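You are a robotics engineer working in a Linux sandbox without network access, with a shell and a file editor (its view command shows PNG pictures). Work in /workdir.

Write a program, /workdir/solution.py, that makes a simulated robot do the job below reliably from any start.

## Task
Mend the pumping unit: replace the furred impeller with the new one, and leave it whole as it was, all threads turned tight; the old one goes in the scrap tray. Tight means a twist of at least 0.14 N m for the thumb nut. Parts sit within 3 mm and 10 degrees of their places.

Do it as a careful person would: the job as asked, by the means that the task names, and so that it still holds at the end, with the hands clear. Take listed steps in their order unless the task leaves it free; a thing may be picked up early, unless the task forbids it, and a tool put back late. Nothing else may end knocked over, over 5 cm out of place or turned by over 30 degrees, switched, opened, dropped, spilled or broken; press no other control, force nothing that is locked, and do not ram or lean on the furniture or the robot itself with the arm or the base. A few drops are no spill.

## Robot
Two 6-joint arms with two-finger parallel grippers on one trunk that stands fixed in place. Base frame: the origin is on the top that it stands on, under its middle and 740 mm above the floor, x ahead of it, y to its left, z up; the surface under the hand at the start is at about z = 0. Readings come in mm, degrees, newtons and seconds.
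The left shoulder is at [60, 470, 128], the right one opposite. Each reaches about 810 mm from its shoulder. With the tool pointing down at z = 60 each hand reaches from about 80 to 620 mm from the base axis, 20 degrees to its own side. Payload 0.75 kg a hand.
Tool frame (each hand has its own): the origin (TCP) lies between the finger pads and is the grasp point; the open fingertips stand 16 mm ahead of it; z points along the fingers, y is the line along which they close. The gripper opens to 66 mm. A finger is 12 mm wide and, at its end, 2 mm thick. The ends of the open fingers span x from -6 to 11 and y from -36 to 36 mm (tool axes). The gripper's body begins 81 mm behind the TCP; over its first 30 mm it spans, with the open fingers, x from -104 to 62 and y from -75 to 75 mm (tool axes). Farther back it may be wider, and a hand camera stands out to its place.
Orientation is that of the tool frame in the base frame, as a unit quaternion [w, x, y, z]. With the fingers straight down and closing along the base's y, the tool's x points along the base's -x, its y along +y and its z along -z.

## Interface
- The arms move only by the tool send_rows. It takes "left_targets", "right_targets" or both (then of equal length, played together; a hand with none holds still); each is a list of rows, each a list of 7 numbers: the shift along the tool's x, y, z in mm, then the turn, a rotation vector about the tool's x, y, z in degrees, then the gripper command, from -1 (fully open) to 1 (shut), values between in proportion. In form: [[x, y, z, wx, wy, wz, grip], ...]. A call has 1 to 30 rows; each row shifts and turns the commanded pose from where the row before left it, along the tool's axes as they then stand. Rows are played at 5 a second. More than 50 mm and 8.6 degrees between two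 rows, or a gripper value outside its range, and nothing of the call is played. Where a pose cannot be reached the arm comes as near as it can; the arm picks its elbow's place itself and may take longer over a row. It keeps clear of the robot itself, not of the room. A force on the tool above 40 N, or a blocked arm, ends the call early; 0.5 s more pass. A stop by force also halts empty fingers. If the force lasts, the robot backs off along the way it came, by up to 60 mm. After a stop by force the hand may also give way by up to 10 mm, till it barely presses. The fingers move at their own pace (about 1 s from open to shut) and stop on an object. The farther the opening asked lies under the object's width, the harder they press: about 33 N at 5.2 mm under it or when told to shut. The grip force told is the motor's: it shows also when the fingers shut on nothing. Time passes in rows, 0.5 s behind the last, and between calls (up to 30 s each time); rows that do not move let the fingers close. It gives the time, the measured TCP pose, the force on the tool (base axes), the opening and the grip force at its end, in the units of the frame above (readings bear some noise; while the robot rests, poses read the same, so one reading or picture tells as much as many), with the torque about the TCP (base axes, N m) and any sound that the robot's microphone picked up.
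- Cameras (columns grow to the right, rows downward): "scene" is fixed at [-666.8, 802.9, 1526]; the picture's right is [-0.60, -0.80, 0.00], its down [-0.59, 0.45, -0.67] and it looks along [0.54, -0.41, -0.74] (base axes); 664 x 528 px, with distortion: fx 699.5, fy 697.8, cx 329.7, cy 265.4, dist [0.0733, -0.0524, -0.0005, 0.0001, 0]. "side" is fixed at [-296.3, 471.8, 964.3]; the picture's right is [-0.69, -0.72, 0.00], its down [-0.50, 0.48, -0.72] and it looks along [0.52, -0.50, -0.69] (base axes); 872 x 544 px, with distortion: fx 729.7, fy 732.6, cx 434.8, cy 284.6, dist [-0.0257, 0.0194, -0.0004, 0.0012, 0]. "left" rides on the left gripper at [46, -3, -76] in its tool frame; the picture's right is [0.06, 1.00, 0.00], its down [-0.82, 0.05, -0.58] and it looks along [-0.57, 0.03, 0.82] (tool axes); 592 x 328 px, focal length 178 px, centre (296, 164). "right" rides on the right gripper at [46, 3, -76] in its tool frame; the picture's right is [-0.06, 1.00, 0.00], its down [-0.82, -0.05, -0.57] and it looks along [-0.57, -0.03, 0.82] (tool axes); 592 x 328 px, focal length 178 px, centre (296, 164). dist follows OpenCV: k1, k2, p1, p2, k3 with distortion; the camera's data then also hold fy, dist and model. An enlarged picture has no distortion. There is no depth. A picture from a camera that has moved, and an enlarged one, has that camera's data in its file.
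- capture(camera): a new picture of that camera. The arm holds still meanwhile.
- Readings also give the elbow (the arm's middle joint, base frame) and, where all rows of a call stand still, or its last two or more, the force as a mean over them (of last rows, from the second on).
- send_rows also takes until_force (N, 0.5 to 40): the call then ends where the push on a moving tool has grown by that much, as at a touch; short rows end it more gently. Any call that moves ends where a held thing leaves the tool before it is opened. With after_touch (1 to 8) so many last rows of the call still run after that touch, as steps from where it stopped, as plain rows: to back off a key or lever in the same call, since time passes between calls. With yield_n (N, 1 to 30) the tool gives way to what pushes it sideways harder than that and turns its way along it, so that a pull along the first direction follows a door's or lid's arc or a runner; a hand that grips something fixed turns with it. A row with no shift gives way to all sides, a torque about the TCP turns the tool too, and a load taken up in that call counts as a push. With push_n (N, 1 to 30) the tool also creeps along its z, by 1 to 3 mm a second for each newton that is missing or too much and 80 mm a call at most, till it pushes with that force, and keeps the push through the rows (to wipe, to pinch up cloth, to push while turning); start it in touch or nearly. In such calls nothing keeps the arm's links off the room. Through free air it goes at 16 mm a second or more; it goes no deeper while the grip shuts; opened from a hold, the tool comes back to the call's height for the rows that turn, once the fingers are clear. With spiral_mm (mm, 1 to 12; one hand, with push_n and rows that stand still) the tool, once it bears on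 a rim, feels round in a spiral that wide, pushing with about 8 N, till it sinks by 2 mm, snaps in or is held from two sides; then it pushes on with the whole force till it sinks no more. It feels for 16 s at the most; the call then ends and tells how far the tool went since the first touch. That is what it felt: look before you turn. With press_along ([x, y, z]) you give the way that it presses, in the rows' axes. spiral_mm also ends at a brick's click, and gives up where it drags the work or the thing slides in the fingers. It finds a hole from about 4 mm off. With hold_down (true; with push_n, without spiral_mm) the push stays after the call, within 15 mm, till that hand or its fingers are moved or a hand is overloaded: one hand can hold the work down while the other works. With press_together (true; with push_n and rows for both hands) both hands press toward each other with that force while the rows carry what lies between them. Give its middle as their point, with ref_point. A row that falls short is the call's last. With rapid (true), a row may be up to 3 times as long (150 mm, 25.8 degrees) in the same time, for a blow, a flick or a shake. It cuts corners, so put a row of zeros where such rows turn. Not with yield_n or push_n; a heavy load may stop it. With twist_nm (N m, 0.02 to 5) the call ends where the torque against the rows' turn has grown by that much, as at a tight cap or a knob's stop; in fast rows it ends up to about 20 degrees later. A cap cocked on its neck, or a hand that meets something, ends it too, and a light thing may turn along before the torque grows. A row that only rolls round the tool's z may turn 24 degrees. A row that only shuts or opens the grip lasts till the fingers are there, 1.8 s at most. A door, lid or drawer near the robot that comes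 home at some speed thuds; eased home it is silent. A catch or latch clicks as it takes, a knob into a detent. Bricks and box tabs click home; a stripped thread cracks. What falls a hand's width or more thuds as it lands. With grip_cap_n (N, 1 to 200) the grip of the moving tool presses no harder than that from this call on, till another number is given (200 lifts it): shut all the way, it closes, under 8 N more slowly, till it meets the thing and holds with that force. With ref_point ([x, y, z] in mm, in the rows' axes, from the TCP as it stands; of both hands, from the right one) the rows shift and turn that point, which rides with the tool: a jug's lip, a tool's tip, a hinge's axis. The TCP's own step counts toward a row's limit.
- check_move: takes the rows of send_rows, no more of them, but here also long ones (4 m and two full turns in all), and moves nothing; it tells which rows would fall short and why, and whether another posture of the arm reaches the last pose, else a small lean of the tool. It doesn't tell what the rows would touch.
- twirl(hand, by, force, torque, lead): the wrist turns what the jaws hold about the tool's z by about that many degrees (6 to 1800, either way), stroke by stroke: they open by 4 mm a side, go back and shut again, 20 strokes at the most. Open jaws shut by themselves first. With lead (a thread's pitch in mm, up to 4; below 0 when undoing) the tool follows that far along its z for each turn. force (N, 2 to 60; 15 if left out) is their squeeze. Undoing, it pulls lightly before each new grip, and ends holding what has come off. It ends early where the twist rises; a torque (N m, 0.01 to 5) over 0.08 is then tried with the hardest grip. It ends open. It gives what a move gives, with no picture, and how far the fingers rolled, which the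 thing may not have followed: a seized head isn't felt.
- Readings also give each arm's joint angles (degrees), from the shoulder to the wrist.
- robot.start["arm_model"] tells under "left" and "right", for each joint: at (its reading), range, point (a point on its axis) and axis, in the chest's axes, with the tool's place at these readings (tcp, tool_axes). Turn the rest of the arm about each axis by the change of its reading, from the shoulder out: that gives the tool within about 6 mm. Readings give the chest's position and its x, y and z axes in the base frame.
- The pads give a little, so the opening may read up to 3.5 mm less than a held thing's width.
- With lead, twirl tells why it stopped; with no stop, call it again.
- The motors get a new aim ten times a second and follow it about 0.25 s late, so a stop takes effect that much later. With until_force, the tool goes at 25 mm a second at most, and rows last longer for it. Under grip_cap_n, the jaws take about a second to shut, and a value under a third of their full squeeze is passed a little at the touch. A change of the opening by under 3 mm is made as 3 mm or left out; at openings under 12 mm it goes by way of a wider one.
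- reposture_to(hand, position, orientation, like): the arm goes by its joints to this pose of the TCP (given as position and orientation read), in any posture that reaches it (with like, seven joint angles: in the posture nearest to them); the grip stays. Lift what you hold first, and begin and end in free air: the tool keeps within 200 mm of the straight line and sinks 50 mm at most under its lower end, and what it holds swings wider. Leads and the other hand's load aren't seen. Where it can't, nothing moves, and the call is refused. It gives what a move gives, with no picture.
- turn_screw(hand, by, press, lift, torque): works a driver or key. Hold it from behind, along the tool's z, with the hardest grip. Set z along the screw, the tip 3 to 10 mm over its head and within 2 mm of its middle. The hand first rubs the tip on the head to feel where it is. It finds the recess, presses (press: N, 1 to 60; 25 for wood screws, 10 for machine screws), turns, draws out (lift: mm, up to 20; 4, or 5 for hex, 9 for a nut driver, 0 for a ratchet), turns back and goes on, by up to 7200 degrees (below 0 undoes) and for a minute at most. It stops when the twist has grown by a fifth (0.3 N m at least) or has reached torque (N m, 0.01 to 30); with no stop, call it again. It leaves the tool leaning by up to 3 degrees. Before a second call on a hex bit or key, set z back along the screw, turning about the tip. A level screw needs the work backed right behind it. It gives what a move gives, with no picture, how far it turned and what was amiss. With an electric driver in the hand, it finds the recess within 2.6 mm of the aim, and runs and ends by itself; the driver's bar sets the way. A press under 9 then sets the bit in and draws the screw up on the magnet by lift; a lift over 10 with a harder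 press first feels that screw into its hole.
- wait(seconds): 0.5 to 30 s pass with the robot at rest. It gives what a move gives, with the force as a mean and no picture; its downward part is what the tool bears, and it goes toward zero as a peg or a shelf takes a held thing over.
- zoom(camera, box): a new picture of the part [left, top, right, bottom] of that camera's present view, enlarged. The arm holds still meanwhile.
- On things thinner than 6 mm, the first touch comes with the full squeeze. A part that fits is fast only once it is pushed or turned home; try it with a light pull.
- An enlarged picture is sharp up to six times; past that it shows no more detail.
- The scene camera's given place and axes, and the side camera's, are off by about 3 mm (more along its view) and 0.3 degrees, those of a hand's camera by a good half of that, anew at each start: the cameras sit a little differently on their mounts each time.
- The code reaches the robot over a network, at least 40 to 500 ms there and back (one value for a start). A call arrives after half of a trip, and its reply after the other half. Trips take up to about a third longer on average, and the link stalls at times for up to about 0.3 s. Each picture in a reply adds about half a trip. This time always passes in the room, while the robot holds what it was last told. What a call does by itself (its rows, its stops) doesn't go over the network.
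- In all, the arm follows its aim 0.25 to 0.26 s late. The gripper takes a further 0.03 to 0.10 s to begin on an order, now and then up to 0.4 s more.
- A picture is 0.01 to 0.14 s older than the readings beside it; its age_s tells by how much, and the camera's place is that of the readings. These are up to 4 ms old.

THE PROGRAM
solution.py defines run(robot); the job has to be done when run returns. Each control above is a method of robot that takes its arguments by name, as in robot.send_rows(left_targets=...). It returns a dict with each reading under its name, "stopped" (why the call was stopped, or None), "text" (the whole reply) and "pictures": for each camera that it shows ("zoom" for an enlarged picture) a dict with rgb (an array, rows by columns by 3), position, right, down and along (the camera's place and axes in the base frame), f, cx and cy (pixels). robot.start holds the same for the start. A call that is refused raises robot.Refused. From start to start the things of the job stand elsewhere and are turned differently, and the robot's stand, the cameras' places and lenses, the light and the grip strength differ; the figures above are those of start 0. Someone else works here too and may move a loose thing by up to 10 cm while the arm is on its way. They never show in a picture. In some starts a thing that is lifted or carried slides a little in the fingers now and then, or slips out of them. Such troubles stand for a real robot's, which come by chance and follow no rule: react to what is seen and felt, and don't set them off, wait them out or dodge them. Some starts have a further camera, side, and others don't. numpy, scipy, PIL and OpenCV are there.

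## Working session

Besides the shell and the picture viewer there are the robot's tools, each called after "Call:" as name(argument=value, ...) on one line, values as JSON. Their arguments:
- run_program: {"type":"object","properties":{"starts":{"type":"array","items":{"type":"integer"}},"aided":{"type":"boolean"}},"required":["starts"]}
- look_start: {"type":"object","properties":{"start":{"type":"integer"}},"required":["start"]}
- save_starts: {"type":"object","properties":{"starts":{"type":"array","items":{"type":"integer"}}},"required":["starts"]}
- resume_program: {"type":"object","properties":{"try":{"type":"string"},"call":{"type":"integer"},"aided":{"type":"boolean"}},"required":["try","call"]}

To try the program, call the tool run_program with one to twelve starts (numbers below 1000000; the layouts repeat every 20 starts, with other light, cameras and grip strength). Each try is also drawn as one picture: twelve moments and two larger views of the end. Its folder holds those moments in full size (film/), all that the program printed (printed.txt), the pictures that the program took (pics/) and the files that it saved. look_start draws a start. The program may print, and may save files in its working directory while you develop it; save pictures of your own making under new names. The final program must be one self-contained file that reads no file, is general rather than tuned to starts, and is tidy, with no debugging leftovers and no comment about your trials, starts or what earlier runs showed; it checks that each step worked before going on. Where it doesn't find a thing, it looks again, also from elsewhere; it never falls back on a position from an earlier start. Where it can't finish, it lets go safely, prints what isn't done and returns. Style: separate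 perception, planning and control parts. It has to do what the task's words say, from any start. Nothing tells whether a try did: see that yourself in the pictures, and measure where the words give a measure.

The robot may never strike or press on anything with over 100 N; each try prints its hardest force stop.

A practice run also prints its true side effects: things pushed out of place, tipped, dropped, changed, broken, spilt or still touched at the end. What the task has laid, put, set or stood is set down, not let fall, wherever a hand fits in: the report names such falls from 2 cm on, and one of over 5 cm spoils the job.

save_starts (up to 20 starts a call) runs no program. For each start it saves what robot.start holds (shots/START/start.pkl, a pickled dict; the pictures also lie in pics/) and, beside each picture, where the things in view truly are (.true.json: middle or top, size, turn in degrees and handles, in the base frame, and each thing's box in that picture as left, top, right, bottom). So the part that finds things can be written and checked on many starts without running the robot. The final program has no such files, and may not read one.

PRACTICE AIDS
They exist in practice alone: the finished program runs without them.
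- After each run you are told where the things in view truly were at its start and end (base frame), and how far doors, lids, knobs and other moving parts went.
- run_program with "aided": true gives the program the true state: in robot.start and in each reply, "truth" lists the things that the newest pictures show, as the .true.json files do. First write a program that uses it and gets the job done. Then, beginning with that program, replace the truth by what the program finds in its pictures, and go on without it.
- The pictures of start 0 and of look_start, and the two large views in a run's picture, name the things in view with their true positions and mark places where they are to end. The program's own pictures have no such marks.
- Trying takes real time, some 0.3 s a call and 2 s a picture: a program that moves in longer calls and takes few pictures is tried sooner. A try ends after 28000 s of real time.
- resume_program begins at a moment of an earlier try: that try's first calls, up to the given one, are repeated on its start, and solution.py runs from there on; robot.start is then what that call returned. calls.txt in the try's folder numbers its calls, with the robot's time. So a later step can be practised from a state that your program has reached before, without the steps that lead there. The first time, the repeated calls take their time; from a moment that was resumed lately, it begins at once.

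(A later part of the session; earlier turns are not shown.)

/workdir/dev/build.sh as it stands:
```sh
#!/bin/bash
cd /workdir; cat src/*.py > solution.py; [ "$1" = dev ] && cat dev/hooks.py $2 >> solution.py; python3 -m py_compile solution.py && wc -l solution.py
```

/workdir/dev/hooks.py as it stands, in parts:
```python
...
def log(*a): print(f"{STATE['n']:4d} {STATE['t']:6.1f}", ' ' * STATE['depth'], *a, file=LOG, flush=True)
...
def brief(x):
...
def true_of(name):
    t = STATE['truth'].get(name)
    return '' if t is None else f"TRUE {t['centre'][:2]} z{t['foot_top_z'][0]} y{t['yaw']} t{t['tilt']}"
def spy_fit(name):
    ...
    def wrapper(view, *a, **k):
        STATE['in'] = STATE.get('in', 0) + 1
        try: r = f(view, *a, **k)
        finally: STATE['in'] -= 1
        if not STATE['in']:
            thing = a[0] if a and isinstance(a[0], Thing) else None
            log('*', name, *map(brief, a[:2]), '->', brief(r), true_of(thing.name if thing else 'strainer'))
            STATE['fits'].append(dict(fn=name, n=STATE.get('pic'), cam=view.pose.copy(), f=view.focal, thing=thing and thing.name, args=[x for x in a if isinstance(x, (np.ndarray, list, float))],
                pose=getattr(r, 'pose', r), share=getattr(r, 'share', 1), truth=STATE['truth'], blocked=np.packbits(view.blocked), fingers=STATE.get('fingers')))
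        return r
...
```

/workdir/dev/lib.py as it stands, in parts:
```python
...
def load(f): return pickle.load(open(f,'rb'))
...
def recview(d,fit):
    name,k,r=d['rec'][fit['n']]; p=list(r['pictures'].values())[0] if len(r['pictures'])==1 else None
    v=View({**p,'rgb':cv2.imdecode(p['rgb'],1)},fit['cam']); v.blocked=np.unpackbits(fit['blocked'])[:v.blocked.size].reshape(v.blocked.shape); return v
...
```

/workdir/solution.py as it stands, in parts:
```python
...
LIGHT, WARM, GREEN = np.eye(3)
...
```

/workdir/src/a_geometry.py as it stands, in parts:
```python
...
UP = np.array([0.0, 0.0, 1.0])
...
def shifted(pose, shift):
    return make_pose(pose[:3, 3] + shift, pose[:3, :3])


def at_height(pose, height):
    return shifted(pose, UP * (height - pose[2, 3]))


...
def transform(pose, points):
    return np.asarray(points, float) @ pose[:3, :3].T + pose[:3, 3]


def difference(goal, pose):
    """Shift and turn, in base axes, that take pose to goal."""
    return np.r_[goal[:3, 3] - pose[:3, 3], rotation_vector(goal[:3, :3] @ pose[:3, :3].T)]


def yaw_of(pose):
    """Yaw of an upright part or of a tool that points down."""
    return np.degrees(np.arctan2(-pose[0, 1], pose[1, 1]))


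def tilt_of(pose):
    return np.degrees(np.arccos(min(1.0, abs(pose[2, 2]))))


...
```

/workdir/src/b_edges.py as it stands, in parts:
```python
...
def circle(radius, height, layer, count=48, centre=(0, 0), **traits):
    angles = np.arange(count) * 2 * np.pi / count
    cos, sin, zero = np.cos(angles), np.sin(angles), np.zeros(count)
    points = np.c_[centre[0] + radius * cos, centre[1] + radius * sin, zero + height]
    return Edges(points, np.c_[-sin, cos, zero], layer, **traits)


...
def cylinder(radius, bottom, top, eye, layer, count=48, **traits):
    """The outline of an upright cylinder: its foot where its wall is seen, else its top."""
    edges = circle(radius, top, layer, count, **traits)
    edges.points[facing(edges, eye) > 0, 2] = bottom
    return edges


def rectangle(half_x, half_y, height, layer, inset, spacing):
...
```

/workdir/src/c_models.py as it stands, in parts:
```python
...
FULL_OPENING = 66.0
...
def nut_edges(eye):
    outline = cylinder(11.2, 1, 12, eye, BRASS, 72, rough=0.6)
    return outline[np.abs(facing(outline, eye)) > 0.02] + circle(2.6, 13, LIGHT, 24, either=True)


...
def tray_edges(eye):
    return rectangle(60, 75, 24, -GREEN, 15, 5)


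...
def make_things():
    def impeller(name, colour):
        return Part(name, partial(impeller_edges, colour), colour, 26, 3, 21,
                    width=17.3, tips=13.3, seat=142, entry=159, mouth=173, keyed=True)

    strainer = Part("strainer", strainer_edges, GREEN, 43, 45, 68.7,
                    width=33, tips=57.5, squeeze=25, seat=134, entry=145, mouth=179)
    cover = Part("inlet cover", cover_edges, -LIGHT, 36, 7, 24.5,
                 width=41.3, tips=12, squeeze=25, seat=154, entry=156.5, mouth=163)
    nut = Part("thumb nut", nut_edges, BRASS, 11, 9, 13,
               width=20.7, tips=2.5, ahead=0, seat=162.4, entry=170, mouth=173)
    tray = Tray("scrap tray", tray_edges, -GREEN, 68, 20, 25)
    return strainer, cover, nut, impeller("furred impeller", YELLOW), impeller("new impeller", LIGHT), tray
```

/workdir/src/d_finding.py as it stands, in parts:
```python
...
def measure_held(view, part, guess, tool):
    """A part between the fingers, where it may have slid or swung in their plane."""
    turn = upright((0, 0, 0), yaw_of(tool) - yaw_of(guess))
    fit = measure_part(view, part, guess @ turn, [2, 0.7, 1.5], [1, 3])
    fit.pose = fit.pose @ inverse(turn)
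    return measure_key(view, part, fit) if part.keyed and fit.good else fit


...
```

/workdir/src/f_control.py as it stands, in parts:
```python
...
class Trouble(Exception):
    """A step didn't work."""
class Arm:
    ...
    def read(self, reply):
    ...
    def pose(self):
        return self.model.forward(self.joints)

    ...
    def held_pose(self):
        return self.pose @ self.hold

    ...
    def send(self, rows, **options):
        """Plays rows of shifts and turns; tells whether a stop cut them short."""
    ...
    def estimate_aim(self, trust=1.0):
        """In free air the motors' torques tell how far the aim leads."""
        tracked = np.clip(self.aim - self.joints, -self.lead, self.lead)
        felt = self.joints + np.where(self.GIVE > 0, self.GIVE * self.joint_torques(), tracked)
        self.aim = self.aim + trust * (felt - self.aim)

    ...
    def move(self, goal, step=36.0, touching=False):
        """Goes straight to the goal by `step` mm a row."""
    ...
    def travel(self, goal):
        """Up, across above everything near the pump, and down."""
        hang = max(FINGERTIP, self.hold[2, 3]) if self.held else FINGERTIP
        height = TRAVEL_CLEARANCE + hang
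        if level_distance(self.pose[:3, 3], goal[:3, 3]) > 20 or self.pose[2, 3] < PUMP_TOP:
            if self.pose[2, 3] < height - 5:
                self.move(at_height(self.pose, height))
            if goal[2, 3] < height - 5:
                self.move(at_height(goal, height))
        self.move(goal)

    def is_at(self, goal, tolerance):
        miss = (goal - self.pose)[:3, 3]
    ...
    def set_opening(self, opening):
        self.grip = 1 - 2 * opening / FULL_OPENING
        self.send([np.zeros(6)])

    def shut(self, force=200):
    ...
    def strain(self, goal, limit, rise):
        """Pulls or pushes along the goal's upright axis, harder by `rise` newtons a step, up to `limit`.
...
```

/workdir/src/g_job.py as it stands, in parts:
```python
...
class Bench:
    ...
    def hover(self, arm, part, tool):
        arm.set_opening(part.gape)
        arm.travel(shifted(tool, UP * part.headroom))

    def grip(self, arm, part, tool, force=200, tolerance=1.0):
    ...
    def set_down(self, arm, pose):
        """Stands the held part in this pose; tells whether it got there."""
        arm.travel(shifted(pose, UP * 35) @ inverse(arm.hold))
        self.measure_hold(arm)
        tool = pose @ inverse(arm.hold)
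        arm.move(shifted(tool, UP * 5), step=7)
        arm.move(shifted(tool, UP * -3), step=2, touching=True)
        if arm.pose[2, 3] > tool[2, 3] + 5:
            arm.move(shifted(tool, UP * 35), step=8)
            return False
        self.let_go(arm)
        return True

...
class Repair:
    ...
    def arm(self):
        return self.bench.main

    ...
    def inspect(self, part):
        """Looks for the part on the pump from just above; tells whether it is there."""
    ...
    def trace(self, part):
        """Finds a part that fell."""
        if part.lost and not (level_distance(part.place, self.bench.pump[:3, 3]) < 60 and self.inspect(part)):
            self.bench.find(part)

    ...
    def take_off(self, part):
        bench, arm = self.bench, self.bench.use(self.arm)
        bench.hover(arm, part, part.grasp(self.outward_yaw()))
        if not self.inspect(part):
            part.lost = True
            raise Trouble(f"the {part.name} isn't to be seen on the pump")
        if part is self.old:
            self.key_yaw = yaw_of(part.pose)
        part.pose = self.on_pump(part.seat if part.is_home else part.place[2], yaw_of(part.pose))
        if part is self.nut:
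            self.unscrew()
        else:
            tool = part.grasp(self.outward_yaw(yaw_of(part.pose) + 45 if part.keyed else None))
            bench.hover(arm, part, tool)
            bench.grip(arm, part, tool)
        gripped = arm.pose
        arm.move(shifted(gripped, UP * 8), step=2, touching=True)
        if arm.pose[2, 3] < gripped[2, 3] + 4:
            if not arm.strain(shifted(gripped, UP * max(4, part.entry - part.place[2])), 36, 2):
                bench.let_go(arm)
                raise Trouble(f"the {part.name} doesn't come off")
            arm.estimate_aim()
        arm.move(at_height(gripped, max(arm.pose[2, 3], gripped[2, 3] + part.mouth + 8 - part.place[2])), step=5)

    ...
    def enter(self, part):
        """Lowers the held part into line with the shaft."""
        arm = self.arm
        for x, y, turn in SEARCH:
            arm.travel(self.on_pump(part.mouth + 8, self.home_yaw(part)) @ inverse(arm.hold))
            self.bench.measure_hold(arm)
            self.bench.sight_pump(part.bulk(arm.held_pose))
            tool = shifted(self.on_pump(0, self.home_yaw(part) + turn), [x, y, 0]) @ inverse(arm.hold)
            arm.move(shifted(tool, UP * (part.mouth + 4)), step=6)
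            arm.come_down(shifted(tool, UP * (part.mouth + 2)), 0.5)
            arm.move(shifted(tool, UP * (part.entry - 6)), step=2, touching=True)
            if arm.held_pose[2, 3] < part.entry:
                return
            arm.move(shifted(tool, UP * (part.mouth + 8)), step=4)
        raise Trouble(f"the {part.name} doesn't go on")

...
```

```bash
cd /workdir && python3 - <<'E'
p='src/c_models.py'; s=open(p).read()
s=s.replace("cylinder(11.2, 1, 12, eye","cylinder(11.3, 1.8, 12, eye").replace("circle(2.6, 13, LIGHT","circle(2.85, 13.3, LIGHT")
s=s.replace("tips=13.3, seat=142, entry=159, mouth=173","tips=14, seat=142, entry=157, mouth=175")
s=s.replace("tips=2.5, ahead=0, seat=162.4, entry=170, mouth=173","tips=2, ahead=0, seat=163, entry=171, mouth=175")
s=s.replace("rectangle(60, 75, 24, -GREEN","rectangle(60, 75, 25.5, -GREEN")
open(p,'w').write(s)
p='src/d_finding.py'; s=open(p).read()
s=s.replace("[2, 0.7, 1.5], [1, 3])","[2, 0.7, 1.5], [0.7, part.radius / 12])")
open(p,'w').write(s)
p='src/f_control.py'; s=open(p).read()
s=s.replace('''        self.grip = 1 - 2 * opening / FULL_OPENING
        self.send([np.zeros(6)])
''','''        if self.grip != 1 - 2 * opening / FULL_OPENING:
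            self.grip = 1 - 2 * opening / FULL_OPENING
            self.send([np.zeros(6)])
''')
s=s.replace('''                self.move(at_height(goal, height))
        self.move(goal)
''','''                self.move(at_height(goal, height))
        if np.abs(difference(goal, self.pose)).max() > 3:
            self.move(goal)
''')
open(p,'w').write(s)
p='src/g_job.py'; s=open(p).read()
s=s.replace("arm.move(shifted(tool, UP * -3), step=2, touching=True)","arm.move(shifted(tool, UP * -1), step=2, touching=True)").replace("if arm.pose[2, 3] > tool[2, 3] + 5:","if arm.pose[2, 3] > tool[2, 3] + 7:")
s=s.replace('''        if not self.inspect(part):
            part.lost = True
            raise Trouble(f"the {part.name} isn't to be seen on the pump")
''','''        self.inspect(part)
''')
s=s.replace('''                raise Trouble(f"the {part.name} doesn't come off")
            arm.estimate_aim()
''','''                raise Trouble(f"the {part.name} doesn't come off")
''')
s=s.replace('''            arm.set_opening(part.gape)
            raise Trouble(f"the fingers missed''','''            arm.set_opening(part.gape)
            part.lost = True
            raise Trouble(f"the fingers missed''')
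s=s.replace('''(part.mouth + 2)), 0.5)''','''(part.mouth + 1.5)), 0.7)''')
s=s.replace('''            if arm.held_pose[2, 3] < part.entry:
                return
''','''            if arm.held_pose[2, 3] < part.entry or arm.strain(shifted(tool, UP * part.entry), 15, 2):
                return
''')
open(p,'w').write(s)
p='dev/hooks.py'; s=open(p).read()
s=s.replace("""            log('*', name, *map(brief, a[:2]), '->', brief(r), true_of(thing.name if thing else 'strainer'))""","""            if name == 'measure': log('* pump top off by', transform(r.pose, UP * 170) - transform(a[1], UP * 170), brief(r)[-20:])
            else: log('*', name, *map(brief, a[:2]), '->', brief(r), true_of(thing.name if thing else 'strainer'))""")
s=s.replace("return '' if t is None else f\"TRUE","return '' if t is None or 'centre' not in t else f\"TRUE")
open(p,'w').write(s)
E
cat > dev/refit.py <<'E'
# re-runs the recorded fits of runs with the present code
from lib import *
names={t.name:t for t in make_things()}
for run in sys.argv[3:]:
    d=load(f'/workdir/runs/{run}/rec.pkl')
    for f in d['fits']:
        if f['thing'] and sys.argv[1] in f['thing'] and sys.argv[2] in f['fn']:
            r=globals()[f['fn']](recview(d,f),names[f['thing']],*f['args']); t=f['truth'].get(f['thing'],{})
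            print(run,f['fn'][8:],f['n'],r.pose[:3,3],'y%.1f t%.1f %.2f/%d'%(yaw_of(r.pose),tilt_of(r.pose),r.share,r.count),t.get('centre'),t.get('foot_top_z'),t.get('yaw'),t.get('tilt'))
E
cd dev; python3 refit.py nut on_pump 033_start0 033_start9;python3 refit.py nut held 033_start0; python3 refit.py nut table 033_start9 | awk '{print $(NF-8),$(NF-7)}' | grep -o '0\.[0-9]*/[0-9]*' | sort | tail -3; python3 refit.py imp '' 033_start0 | head -12;  python3 refit.py tray '' 033_start0; cd ..; dev/build.sh dev
```

```text
033_start0 on_pump 90 [250.53  -6.9  163.5 ] y-0.4 t0.6 0.82/77 [250.0, 0.0, 169.0] [163.0, 176.0] -90.0 0
033_start9 on_pump 80 [293.71 100.43 163.7 ] y0.0 t0.8 0.90/83 [300.0, 100.0, 169.0] [163.0, 176.0] -90.0 0
033_start9 on_pump 83 [293.66 100.34 163.35] y0.0 t0.6 0.84/77 [300.0, 100.0, 169.0] [163.0, 176.0] -90.0 0
033_start9 on_pump 162 [293.7  100.39 163.75] y0.0 t0.8 0.92/86 [300.0, 100.0, 169.0] [163.0, 176.0] -90.0 0
033_start9 on_pump 166 [293.61 100.47 163.49] y0.0 t0.8 0.88/81 [300.0, 100.0, 169.0] [163.0, 176.0] -90.0 0
033_start9 on_pump 169 [293.61 100.37 163.34] y0.0 t0.6 0.84/77 [300.0, 100.0, 169.0] [163.0, 176.0] -90.0 0
033_start9 on_pump 250 [293.7  100.39 164.63] y0.0 t0.7 0.88/81 [300.0, 100.0, 169.0] [163.0, 176.0] -90.0 0
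033_start0 held 148 [392.79 -94.72  35.76] y149.2 t0.1 0.89/62 [391.0, -88.0, 42.0] [35.0, 48.0] 169.0 1
0.44/41
0.44/41
0.45/42
033_start0 on_table 26 [ 332.43 -183.44    2.97] y-7.1 t0.1 0.90/170 [332.0, -177.0, 11.0] [0.0, 21.0] -7.0 0
033_start0 on_pump 159 [250.33  -7.02 143.  ] y-0.1 t0.3 0.84/149 [250.0, 0.0, 153.0] [142.0, 163.0] -90.0 0
033_start0 held 190 [ 280.48 -316.77   39.72] y0.2 t0.4 0.97/115 [279.0, -309.0, 46.0] [36.0, 57.0] -89.0 0
033_start0 on_table 202 [ 279.73 -317.29    7.38] y0.1 t0.2 0.95/178 [280.0, -310.0, 15.0] [4.0, 25.0] -90.0 0
033_start0 on_table 205 [ 331.48 -184.69    2.65] y-7.0 t0.2 0.88/166 [332.0, -177.0, 11.0] [0.0, 21.0] -7.0 0
033_start0 part 208 [ 333.9  -184.24    2.58] y-7.3 t0.1 0.91/80 [332.0, -177.0, 11.0] [0.0, 21.0] -7.0 0
033_start0 held 218 [249.21  -6.84 179.51] y-0.5 t0.5 0.82/99 [249.0, 1.0, 188.0] [178.0, 199.0] 0.0 0
033_start0 held 232 [250.54  -7.5  181.71] y0.6 t0.5 0.82/99 [250.0, 0.0, 191.0] [180.0, 202.0] 1.0 1
033_start0 held 238 [250.86  -6.53 178.12] y1.6 t1.0 0.85/101 [251.0, 1.0, 188.0] [176.0, 199.0] 2.0 1
033_start0 held 248 [250.24  -6.09 178.64] y1.2 t0.7 0.85/101 [250.0, 1.0, 187.0] [176.0, 198.0] 2.0 1
033_start0 held 262 [250.29  -7.23 181.7 ] y0.9 t0.5 0.82/97 [250.0, 0.0, 191.0] [180.0, 202.0] 1.0 0
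033_start0 held 270 [250.3   -6.7  178.67] y0.8 t0.7 0.84/101 [250.0, 0.0, 188.0] [177.0, 199.0] 1.0 1
033_start0 on_table 23 [ 282.11 -318.17    2.86] y-79.6 t0.1 1.00/107 [282.0, -312.0, 13.0] [0.0, 25.0] -79.0 0
033_start0 on_table 187 [ 280.48 -319.32    2.84] y-79.5 t0.1 1.00/50 [282.0, -312.0, 13.0] [0.0, 25.0] -79.0 0
033_start0 on_table 199 [ 281.44 -319.22    2.08] y-79.5 t0.2 0.99/107 [283.0, -312.0, 13.0] [0.0, 25.0] -79.0 0
1756 solution.py
```

Call:
run_program(starts=[0,9,13,5], aided=true)

```text
start 0: the program ran to its end; ended at 842 s after 465 calls; force stops 2, the hardest at 44 N; side effects: none; picture: runs/035_start0/film.png
truly, at the start (base frame, mm): new impeller middle [332.0, -177.0, 11.0], turned -7.0 degrees; inlet cover middle [250.0, 0.0, 166.0], turned -90.0 degrees; strainer middle [250.0, 0.0, 168.0], turned -90.0 degrees; scrap top [282.0, -312.0, 4.0], turned -79.0 degrees; leaflet middle [431.0, 332.0, 133.0], turned -85.0 degrees; scrap tray middle [282.0, -312.0, 13.0], turned -79.0 degrees
truly, at the end (base frame, mm): new impeller middle [250.0, 0.0, 153.0], turned 0.0 degrees; inlet cover middle [250.0, 0.0, 166.0], turned -92.0 degrees; strainer middle [250.0, 0.0, 168.0], turned -93.0 degrees; furred impeller middle [279.0, -313.0, 15.0], turned -89.0 degrees; scrap top [283.0, -312.0, 4.0], turned -79.0 degrees; leaflet middle [431.0, 332.0, 133.0], turned -85.0 degrees; scrap tray middle [283.0, -312.0, 13.0], turned -79.0 degrees
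The pump is mended.
calls 465 sim 841.7 real 792 cpu 21

start 9: the program ran to its end; ended at 1350 s after 638 calls; force stops 1, the hardest at 44 N; side effects: none; picture: runs/035_start9/film.png
truly, at the start (base frame, mm): new impeller middle [187.0, -16.0, 11.0], turned -19.0 degrees; inlet cover middle [300.0, 100.0, 166.0], turned -90.0 degrees; strainer middle [300.0, 100.0, 168.0], turned -90.0 degrees; scrap top [322.0, -190.0, 4.0], turned -61.0 degrees; leaflet middle [489.0, 454.0, 133.0], turned -95.0 degrees; scrap tray middle [322.0, -190.0, 13.0], turned -61.0 degrees
truly, at the end (base frame, mm): new impeller middle [300.0, 100.0, 153.0], turned 1.0 degrees; thumb nut middle [319.0, 107.0, 157.0], turned -65.0 degrees; inlet cover middle [158.0, 139.0, 12.0], turned -105.0 degrees; strainer middle [248.0, 276.0, 34.0], turned -75.0 degrees; furred impeller middle [341.0, -198.0, 15.0], turned 180.0 degrees; scrap top [322.0, -190.0, 4.0], turned -61.0 degrees; leaflet middle [489.0, 454.0, 133.0], turned -95.0 degrees; scrap tray middle [322.0, -190.0, 13.0], turned -61.0 degrees
Trouble: the thumb nut slipped out of the fingers.
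Trouble: the fingers missed the thumb nut.
Trouble: the thumb nut is nowhere to be seen.
Trouble: the thumb nut is nowhere to be seen.
Trouble: the thumb nut is nowhere to be seen.
Not done: screw the thumb nut tight; put on the inlet cover; put on the strainer.
calls 638 sim 1350.2 real 1167 cpu 38

start 13: the program ran to its end; ended at 692 s after 351 calls; force stops 0; side effects: none; picture: runs/035_start13/film.png
truly, at the start (base frame, mm): new impeller middle [345.0, -74.0, 11.0], turned 129.0 degrees; inlet cover middle [250.0, -50.0, 166.0], turned -90.0 degrees; strainer middle [250.0, -50.0, 168.0], turned -90.0 degrees; scrap top [164.0, -258.0, 4.0], turned -121.0 degrees; scrap tray middle [164.0, -258.0, 13.0], turned -121.0 degrees
truly, at the end (base frame, mm): new impeller middle [394.0, -116.0, 11.0], turned 109.0 degrees; thumb nut middle [287.0, -343.0, 7.0], turned 163.0 degrees; inlet cover middle [333.0, -224.0, 12.0], turned -120.0 degrees; strainer middle [109.0, -88.0, 34.0], turned -75.0 degrees; furred impeller middle [164.0, -261.0, 15.0], turned -76.0 degrees; scrap top [164.0, -258.0, 4.0], turned -121.0 degrees; scrap tray middle [164.0, -258.0, 13.0], turned -121.0 degrees
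Trouble: the fingers missed the new impeller.
Trouble: the fingers missed the new impeller.
Trouble: the fingers missed the new impeller.
Trouble: the fingers missed the new impeller.
Trouble: the fingers missed the new impeller.
Not done: fit the new impeller; screw the thumb nut tight; put on the inlet cover; put on the strainer.
calls 351 sim 691.7 real 560 cpu 23

start 5: the program ran to its end; ended at 1168 s after 622 calls; force stops 1, the hardest at 40 N; side effects: none; picture: runs/035_start5/film.png
truly, at the start (base frame, mm): new impeller middle [286.0, 6.0, 11.0], turned 38.0 degrees; inlet cover middle [150.0, 50.0, 166.0], turned -90.0 degrees; strainer middle [150.0, 50.0, 168.0], turned -90.0 degrees; scrap top [69.0, -218.0, 4.0], turned -76.0 degrees; leaflet middle [453.0, 352.0, 133.0], turned -97.0 degrees; scrap tray middle [69.0, -218.0, 13.0], turned -76.0 degrees
truly, at the end (base frame, mm): new impeller middle [150.0, 50.0, 153.0], turned 0.0 degrees; thumb nut middle [161.0, 35.0, 155.0], turned -119.0 degrees; inlet cover middle [259.0, 220.0, 12.0], turned -75.0 degrees; strainer middle [138.0, 220.0, 34.0], turned -59.0 degrees; furred impeller middle [69.0, -222.0, 15.0], turned -105.0 degrees; scrap top [69.0, -218.0, 4.0], turned -76.0 degrees; leaflet middle [453.0, 352.0, 133.0], turned -97.0 degrees; scrap tray middle [69.0, -218.0, 13.0], turned -76.0 degrees
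Trouble: the thumb nut slipped out of the fingers.
Trouble: the fingers missed the thumb nut.
Trouble: the thumb nut is nowhere to be seen.
Trouble: the thumb nut is nowhere to be seen.
Trouble: the thumb nut is nowhere to be seen.
Not done: screw the thumb nut tight; put on the inlet cover; put on the strainer.
calls 622 sim 1168.3 real 1047 cpu 39
```

```bash
cd /workdir; grep -n "refit\|enter\|screw_on\|tighten\|press_home\|raised" runs/035_start0/log.txt | sed 's/  */ /g' | cut -c1-110
```

```text
251: 209 378.5 refit new impeller
268: 219 394.6 enter new impeller
280: 237 426.1 press_home new impeller
295: 256 453.7 refit thumb nut
329: 275 484.1 enter thumb nut
360: 296 521.4 screw_on
492: 364 677.2 tighten 0.25
517: 376 697.1 refit inlet cover
546: 390 719.2 enter inlet cover
570: 405 743.1 press_home inlet cover
592: 418 761.4 refit strainer
619: 430 780.9 enter strainer
643: 445 808.2 press_home strainer
```

View /workdir/runs/035_start0/film.png

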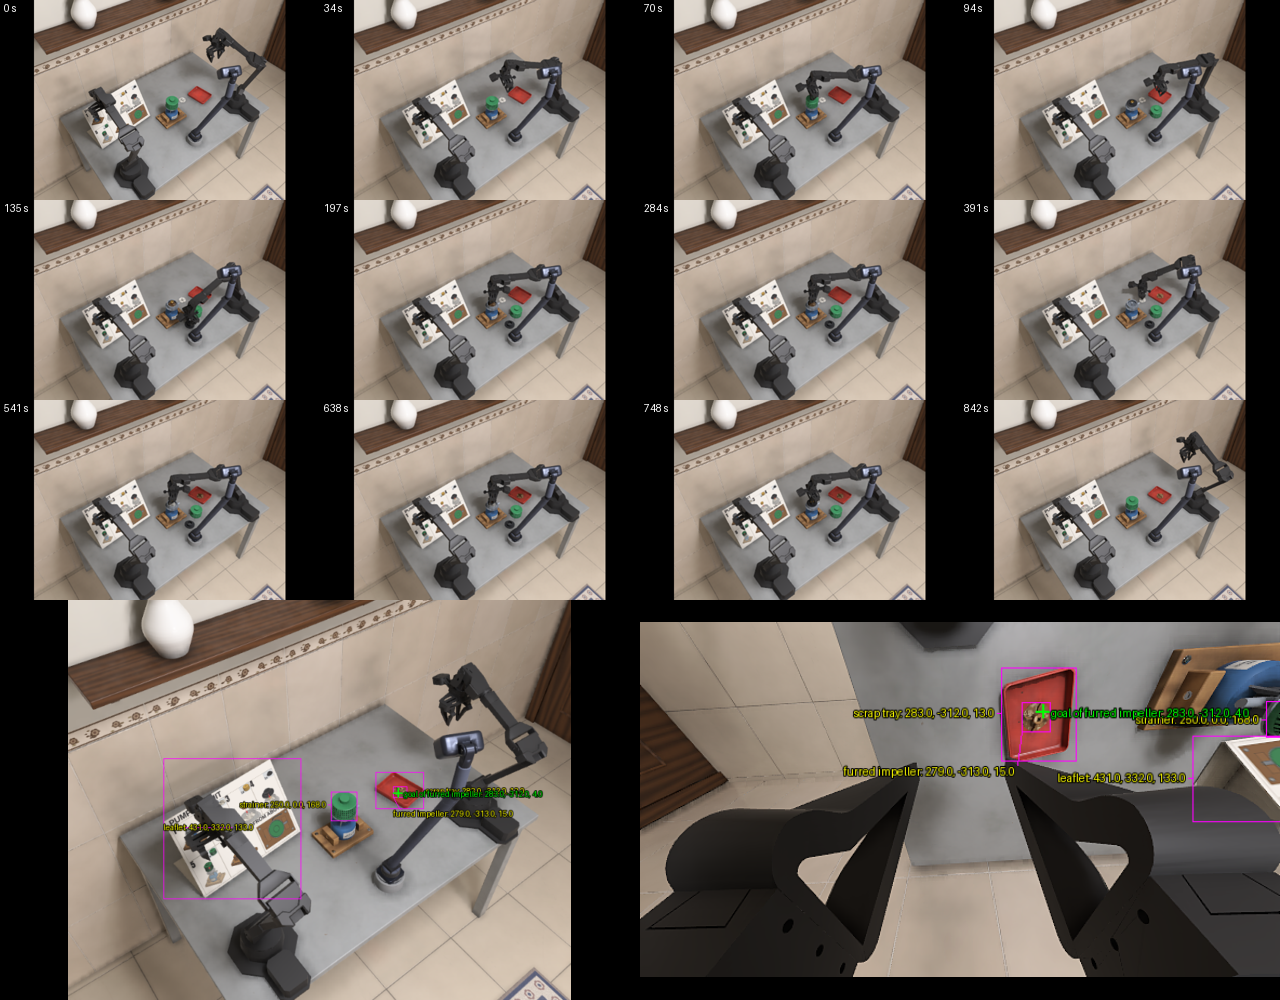

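```bash
cd /workdir; dev/L 035_start0 219 256 "hover\|grip \|shut" | cut -c1-135; echo; dev/L 035_start0 275 376 "hover\|grip \|shut\|regrip\|settle" | cut -c1-140
```

```text
 219 394.6 move r err [-1.1 -1.1 -2. -0.2 -0. -0.4] at <335.7 -184.3 61.3 y37.1 t0.2> F[-0.3 -0.9 -5.9] tw -0.04 o 17.0 q6 11 
 219 394.6 enter new impeller
 220 397.3 move r err [-1.6 1.1 0.5 0.3 -0. 0.6] at <334.1 -183.2 246.3 y37.7 t0.4> F[-3.7 -3.5 -5.5] tw 0.03 o 17.0 q6 11 
 221 400.0 move r err [-1.3 -0.8 1.1 -0.4 -0.5 -0.1] at <251.4 -5.5 246.8 y44.6 t0.7> F[ -5.8 -16.2 -8.4] tw 0.06 o 17.0 q6 25 
 222 401.9 move r err [-1.5 2. -0.9 0.2 -0.2 0.1] at <251.1 -2.7 212.9 y44.8 t0.5> F[ 5. 14.7 3.8] tw -0.04 o 17.0 q6 25 
 223 401.9 * measure_held new impeller <249.1 -4.7 182.1 y0.0 t0.3> -> <249.3 -4.7 182.7 y-0.0 t0.4> 0.85/103 TRUE [249.0, 3.0] z181.0 
 224 401.9 * pump top off by [ 0.1 -0.4 -0.1] y-0.4 t0.3> 0.82/146
 225 404.4 move r err [ 1.5 0.5 -0.1 -0. 0.1 -0. ] at <253.9 -4.2 209.0 y44.7 t0.1> F[ 6.3 17.1 6. ] tw -0.04 o 17.0 q6 24 
 229 410.3 settle r err [ 0.6 0.2 0.3 -0.3 0.3 0.1] at <253.0 -4.5 207.0 y44.8 t0.3> F[4. 9.4 4.2] tw -0.01 o 17.0 q6 24 
 230 414.4 move r err [ 0.4 -0.2 10.2 0.8 -0.4 -0.1] at <252.8 -4.9 191.3 y44.6 t1.0> F[ 5.6 12.8 10.5] tw 0.01 o 17.0 q6 25 
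 237 426.1 strain r err [-0.1 0.2 -0.9 -0.3 0. 0.2] at <252.3 -4.5 186.2 y44.9 t0.4> F[-2. -6.5 9.1] tw 0.01 o 17.0 q6 24 True
 237 426.1 press_home new impeller
 238 428.8 move r err [-0.1 -0.5 15.6 1.3 -0.5 -0.1] at <252.2 -5.0 185.7 y44.8 t1.2> F[ 3.8 8.9 16.9] tw 0.05 o 17.0 q6 25 
 250 447.9 !! stops so far: 1, the hardest at 44 N | stopped in row 3 (right hand): the force on the tool passed its limit at 44 N (the
 251 449.0 strain r err [ 0.4 -0.4 3.4 -0.4 0.1 -0.5] at <252.7 -4.9 165.5 y44.4 t0.7> F[-3.2 -7.4 -5.5] tw -0.03 o 17.0 q6 25 False
 252 450.5 !! stops so far: 1, the hardest at 44 N
 253 451.5 !! stops so far: 1, the hardest at 44 N
 254 453.7 !! stops so far: 1, the hardest at 44 N
 254 453.7 move r err [ 0.2 0.7 -3.1 -0.4 0.1 -0.1] at <252.7 -5.0 192.9 y44.4 t1.5> F[ -5.8 -16.5 -6.5] tw -0.01 o 30.0 q6 25 
 254 453.7 inspect new impeller
 255 453.7 * pump top off by [ 0.4 -0.2 0.2] y-0.5 t0.3> 0.86/162
 256 453.7 * measure_on_pump new impeller <250.5 -6.9 142.0 y-0.4 t0.0> -> <250.6 -6.9 143.0 y0.2 t0.1> 0.87/146 TRUE [250.0, 0.0] z142
 256 453.7 refit thumb nut
 256 453.7 remove thumb nut
 256 453.7 fetch thumb nut
 256 453.7 find thumb nut
 256 453.7 look_for right thumb nut [ 388.1 -100.1 0. ]

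 275 484.1 !! stops so far: 1, the hardest at 44 N
 275 484.1 move r err [ 0.9 1.1 4.7 0.5 -0.3 0.1] at <392.1 -96.9 53.7 y44.6 t3.1> F[-0.9 -0.6 -5.6] tw 0.00 o 20.7 q6 5 
 275 484.1 enter thumb nut
 276 486.8 !! stops so far: 1, the hardest at 44 N
 276 486.8 move r err [ 0.7 -0.7 -0.2 0.2 -0.2 0. ] at <392.7 -97.6 236.6 y44.6 t3.4> F[-10.6 -12. -7.7] tw 0.02 o 20.7 q6 5 
 277 490.8 !! stops so far: 1, the hardest at 44 N
 278 494.6 !! stops so far: 1, the hardest at 44 N
 278 494.6 move r err [ 0.7 0.4 -0.5 -0.4 -0.5 -0.7] at <249.6 -7.9 236.2 y-132.1 t2.7> F[ -6.3 -17.5 -8.8] tw -0.05 o 20.7 q6 -159 
 279 496.5 !! stops so far: 1, the hardest at 44 N
 279 496.5 move r err [-0.1 2.6 -0. 0.1 -0.3 0.3] at <248.9 -5.7 204.9 y-131.1 t2.3> F[ 7.5 19.5 5.9] tw -0.07 o 20.7 q6 -159 
 280 496.5 * measure_held thumb nut <250.5 -4.1 183.0 y-25.6 t0.3> -> <250.7 -3.3 185.1 y-25.6 t0.2> 0.93/68 TRUE [253.0, 5.0] z187.0 y-80.0
 281 496.5 * pump top off by [-2. -1.1 0.1] y-0.5 t0.5> 0.81/145
 282 499.0 !! stops so far: 1, the hardest at 44 N
 282 499.0 move r err [-0.1 -0.7 -1.5 -0.1 -0.2 0.1] at <248.6 -10.0 197.3 y-131.1 t2.3> F[ 6.7 18.4 5.2] tw -0.04 o 20.7 q6 -159 
 283 500.4 !! stops so far: 1, the hardest at 44 N
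 284 501.9 !! stops so far: 1, the hardest at 44 N
 285 503.3 !! stops so far: 1, the hardest at 44 N
 286 504.8 !! stops so far: 1, the hardest at 44 N
 287 506.2 !! stops so far: 1, the hardest at 44 N
 288 507.7 !! stops so far: 1, the hardest at 44 N
 289 509.1 !! stops so far: 1, the hardest at 44 N
 290 510.5 !! stops so far: 1, the hardest at 44 N
 291 513.0 !! stops so far: 1, the hardest at 44 N
 291 513.0 move r err [-0. 0.5 6.7 0.7 -0.2 0.3] at <248.7 -8.7 191.5 y-131.0 t1.6> F[ 5.4 13.3 6.9] tw 0.05 o 20.7 q6 -160 
 292 514.7 !! stops so far: 1, the hardest at 44 N
 293 516.3 !! stops so far: 1, the hardest at 44 N
 294 518.0 !! stops so far: 1, the hardest at 44 N
 295 519.7 !! stops so far: 1, the hardest at 44 N
 296 521.4 !! stops so far: 1, the hardest at 44 N
 296 521.4 strain r err [-0.5 -0.4 -3.5 -0.6 0.3 -0.2] at <248.2 -9.6 187.3 y-131.4 t3.0> F[ -5.5 -14.5 -5.8] tw 0.01 o 20.7 q6 -159 True
 296 521.4 screw_on
 297 525.8 !! stops so far: 1, the hardest at 44 N | stopped in row 13 (right hand): the torque grew by the amount asked; the commanded pose
 298 527.0 roll r 319.07 at <247.5 -2.2 186.1 y136.0 t1.4> F[2.3 6.1 2.4] tw -0.05 o 20.7 q6 -66 True
 299 528.4 !! stops so far: 1, the hardest at 44 N
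 300 529.4 !! stops so far: 1, the hardest at 44 N
 301 531.9 !! stops so far: 1, the hardest at 44 N
 301 531.9 move r err [-1.5 0.8 -3.3 -0.7 0.1 0.3] at <246.3 -1.6 215.1 y136.2 t2.0> F[ -6.3 -17.3 -7.9] tw 0.01 o 33.7 q6 -66 
 301 531.9 inspect thumb nut
 302 531.9 * pump top off by [0.4 1.1 0. ] y-0.3 t0.4> 0.82/183
 303 531.9 * measure_on_pump thumb nut <250.5 -6.9 163.0 y-118.5 t0.0> -> <250.3 -6.5 167.1 y-118.5 t0.2> 0.77/72 TRUE [250.0, 0.0] z168.0 y
 304 534.4 !! stops so far: 1, the hardest at 44 N
 304 534.4 roll r -93.88 at <246.3 -1.6 215.0 y-130.3 t2.1> F[-2.4 -6.3 -1.6] tw 0.00 o 33.7 q6 -160 False
 305 536.8 !! stops so far: 1, the hardest at 44 N
 305 536.8 move r err [ 1.2 -0.6 -0.8 0. 0.1 0.2] at <251.7 -7.4 187.2 y-130.2 t0.1> F[ 5.9 17.3 4.8] tw -0.01 o 33.7 q6 -161 
 306 538.3 !! stops so far: 1, the hardest at 44 N
 307 539.7 !! stops so far: 1, the hardest at 44 N
 308 541.2 !! stops so far: 1, the hardest at 44 N
 309 542.4 !! stops so far: 1, the hardest at 44 N
 310 547.5 !! stops so far: 1, the hardest at 44 N
 311 552.3 !! stops so far: 1, the hardest at 44 N
 311 552.3 roll r 320.64 at <251.6 -6.3 183.8 y-89.9 t0.1> F[2.8 6.1 0. ] tw 0.04 o 20.4 q6 159 False
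 312 553.7 !! stops so far: 1, the hardest at 44 N
 313 554.8 !! stops so far: 1, the hardest at 44 N
 314 558.6 !! stops so far: 1, the hardest at 44 N
 314 558.6 roll r -318.93 at <252.1 -7.2 183.9 y-131.0 t0.2> F[-2.4 -5.9 -3.6] tw -0.02 o 33.3 q6 -160 False
 315 560.0 !! stops so far: 1, the hardest at 44 N
 316 561.5 !! stops so far: 1, the hardest at 44 N
 317 562.7 !! stops so far: 1, the hardest at 44 N
 318 567.5 !! stops so far: 1, the hardest at 44 N
 319 572.4 !! stops so far: 1, the hardest at 44 N
 319 572.4 roll r 319.76 at <251.1 -7.5 184.4 y-90.0 t0.4> F[-1.9 -9.3 -7.1] tw 0.04 o 20.4 q6 159 False
 320 573.9 !! stops so far: 1, the hardest at 44 N
 321 574.9 !! stops so far: 1, the hardest at 44 N
 322 578.8 !! stops so far: 1, the hardest at 44 N
 322 578.8 roll r -319.33 at <250.9 -7.7 184.7 y-130.6 t0.6> F[-0.1 -0.6 -1.7] tw -0.02 o 34.0 q6 -160 False
 323 580.2 !! stops so far: 1, the hardest at 44 N
 324 581.5 !! stops so far: 1, the hardest at 44 N
 325 586.4 !! stops so far: 1, the hardest at 44 N
 326 591.2 !! stops so far: 1, the hardest at 44 N
 326 591.2 roll r 319.89 at <251.2 -7.6 184.2 y-90.2 t0.6> F[ 4.7 12.5 6.5] tw 0.06 o 20.7 q6 160 False
 327 592.7 !! stops so far: 1, the hardest at 44 N
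 328 593.8 !! stops so far: 1, the hardest at 44 N
 329 597.6 !! stops so far: 1, the hardest at 44 N
 329 597.6 roll r -319.71 at <250.9 -8.7 183.6 y-130.2 t0.8> F[-1.7 -3.7 -2. ] tw -0.01 o 33.7 q6 -160 False
 330 599.1 !! stops so far: 1, the hardest at 44 N
 331 600.5 !! stops so far: 1, the hardest at 44 N
 332 601.8 !! stops so far: 1, the hardest at 44 N
 333 603.0 !! stops so far: 1, the hardest at 44 N
 334 608.1 !! stops so far: 1, the hardest at 44 N
 335 612.9 !! stops so far: 1, the hardest at 44 N
 335 612.9 roll r 320.24 at <251.2 -8.0 183.6 y-89.9 t0.5> F[ -3.5 -10.2 -3.6] tw 0.06 o 20.7 q6 159 False
 336 614.3 !! stops so far: 1, the hardest at 44 N
 337 615.4 !! stops so far: 1, the hardest at 44 N
 338 619.2 !! stops so far: 1, the hardest at 44 N
 338 619.2 roll r -319.39 at <251.2 -7.5 183.6 y-130.8 t0.6> F[-0.8 -2.4 -2.8] tw 0.00 o 33.7 q6 -160 False
 339 620.6 !! stops so far: 1, the hardest at 44 N
 340 621.9 !! stops so far: 1, the hardest at 44 N
 341 626.9 !! stops so far: 1, the hardest at 44 N
 342 632.0 !! stops so far: 1, the hardest at 44 N
 342 632.0 roll r 320.16 at <251.2 -7.0 183.3 y-90.1 t0.5> F[-0.8 -2.3 -1. ] tw -0.01 o 21.1 q6 160 False
 343 633.4 !! stops so far: 1, the hardest at 44 N
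 344 634.4 !! stops so far: 1, the hardest at 44 N
 345 638.4 !! stops so far: 1, the hardest at 44 N
 345 638.4 roll r -319.44 at <250.8 -7.1 182.7 y-130.8 t0.4> F[-0.6 -1.8 -1.7] tw -0.02 o 34.0 q6 -160 False
 346 639.9 !! stops so far: 1, the hardest at 44 N
 347 641.1 !! stops so far: 1, the hardest at 44 N
 348 645.9 !! stops so far: 1, the hardest at 44 N
 349 650.8 !! stops so far: 1, the hardest at 44 N
 349 650.8 roll r 319.98 at <251.2 -7.5 182.3 y-90.1 t0.5> F[-0.6 -2.1 0. ] tw 0.06 o 21.1 q6 160 False
 350 652.2 !! stops so far: 1, the hardest at 44 N
 351 653.2 !! stops so far: 1, the hardest at 44 N
 352 657.1 !! stops so far: 1, the hardest at 44 N
 352 657.1 roll r -319.47 at <251.7 -6.9 183.5 y-130.7 t0.6> F[2.1 5.7 1.6] tw -0.01 o 34.0 q6 -160 False
 353 658.5 !! stops so far: 1, the hardest at 44 N
 354 660.0 !! stops so far: 1, the hardest at 44 N
 355 661.4 !! stops so far: 1, the hardest at 44 N
 356 662.6 !! stops so far: 1, the hardest at 44 N
 357 667.7 !! stops so far: 1, the hardest at 44 N
 358 671.2 !! stops so far: 1, the hardest at 44 N | stopped in row 14 (right hand): the torque grew by the amount asked; the commanded pose
 359 672.3 roll r 320.33 at <248.8 -5.6 181.5 y-39.2 t0.6> F[2.7 8.5 5.7] tw -0.07 o 20.4 q6 109 True
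 360 673.7 !! stops so far: 1, the hardest at 44 N
 361 674.8 !! stops so far: 1, the hardest at 44 N
 362 677.2 !! stops so far: 1, the hardest at 44 N
 362 677.2 move r err [-0.3 -1.1 -4.1 -0.5 0. -0. ] at <248.6 -6.7 210.3 y-39.1 t0.6> F[ -5.9 -15.9 -7. ] tw 0.00 o 33.3 q6 109 
 362 677.2 inspect thumb nut
 363 677.2 * pump top off by [ 1.4 -1.6 0.1] y-0.4 t0.3> 0.87/185
 364 677.2 * measure_on_pump thumb nut <250.5 -6.9 163.0 y90.7 t0.0> -> <250.7 -7.0 162.9 y90.7 t0.5> 0.70/66 TRUE [250.0, 0.0] z163.0 y-179
 364 677.2 tighten 0.25
 365 680.5 !! stops so far: 1, the hardest at 44 N
 365 680.5 roll r -168.86 at <247.6 -4.2 210.4 y129.9 t0.7> F[ -5.7 -15.4 -6.6] tw -0.04 o 33.3 q6 -60 False
 366 682.9 !! stops so far: 1, the hardest at 44 N
 366 682.9 move r err [ 1.5 1.9 1.6 0.2 -0. 0.3] at <252.0 -5.0 184.6 y130.2 t0.2> F[ 6.1 17.5 4.8] tw -0.02 o 33.3 q6 -61 
 367 684.4 !! stops so far: 1, the hardest at 44 N
 368 685.8 !! stops so far: 1, the hardest at 44 N
 369 687.3 !! stops so far: 1, the hardest at 44 N
 370 688.5 !! stops so far: 1, the hardest at 44 N
 371 689.7 !! stops so far: 1, the hardest at 44 N
 372 690.9 !! stops so far: 1, the hardest at 44 N
 372 690.9 roll r 2.50 at <251.3 -7.3 180.8 y129.6 t0.4> F[3.1 7.3 3.5] tw 0.25 o 20.7 q6 -60 False
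 373 692.2 !! stops so far: 1, the hardest at 44 N
 373 692.2 roll r 2.50 at <251.2 -7.3 180.8 y127.0 t0.5> F[1.8 3.5 1.4] tw 0.30 o 20.7 q6 -58 False
 374 693.6 !! stops so far: 1, the hardest at 44 N
 375 694.7 !! stops so far: 1, the hardest at 44 N
 376 697.1 !! stops so far: 1, the hardest at 44 N
 376 697.1 move r err [-0. 0.2 -0. 0.1 -0.1 0.1] at <251.2 -7.1 213.7 y127.3 t0.3> F[ -6.3 -16. -7.2] tw -0.01 o 33.7 q6 -58 
 376 697.1 refit inlet cover
 376 697.1 remove inlet cover
 376 697.1 fetch inlet cover
 376 697.1 find inlet cover
 376 697.1 look_for right inlet cover [119.5 -68.1 0. ]
```

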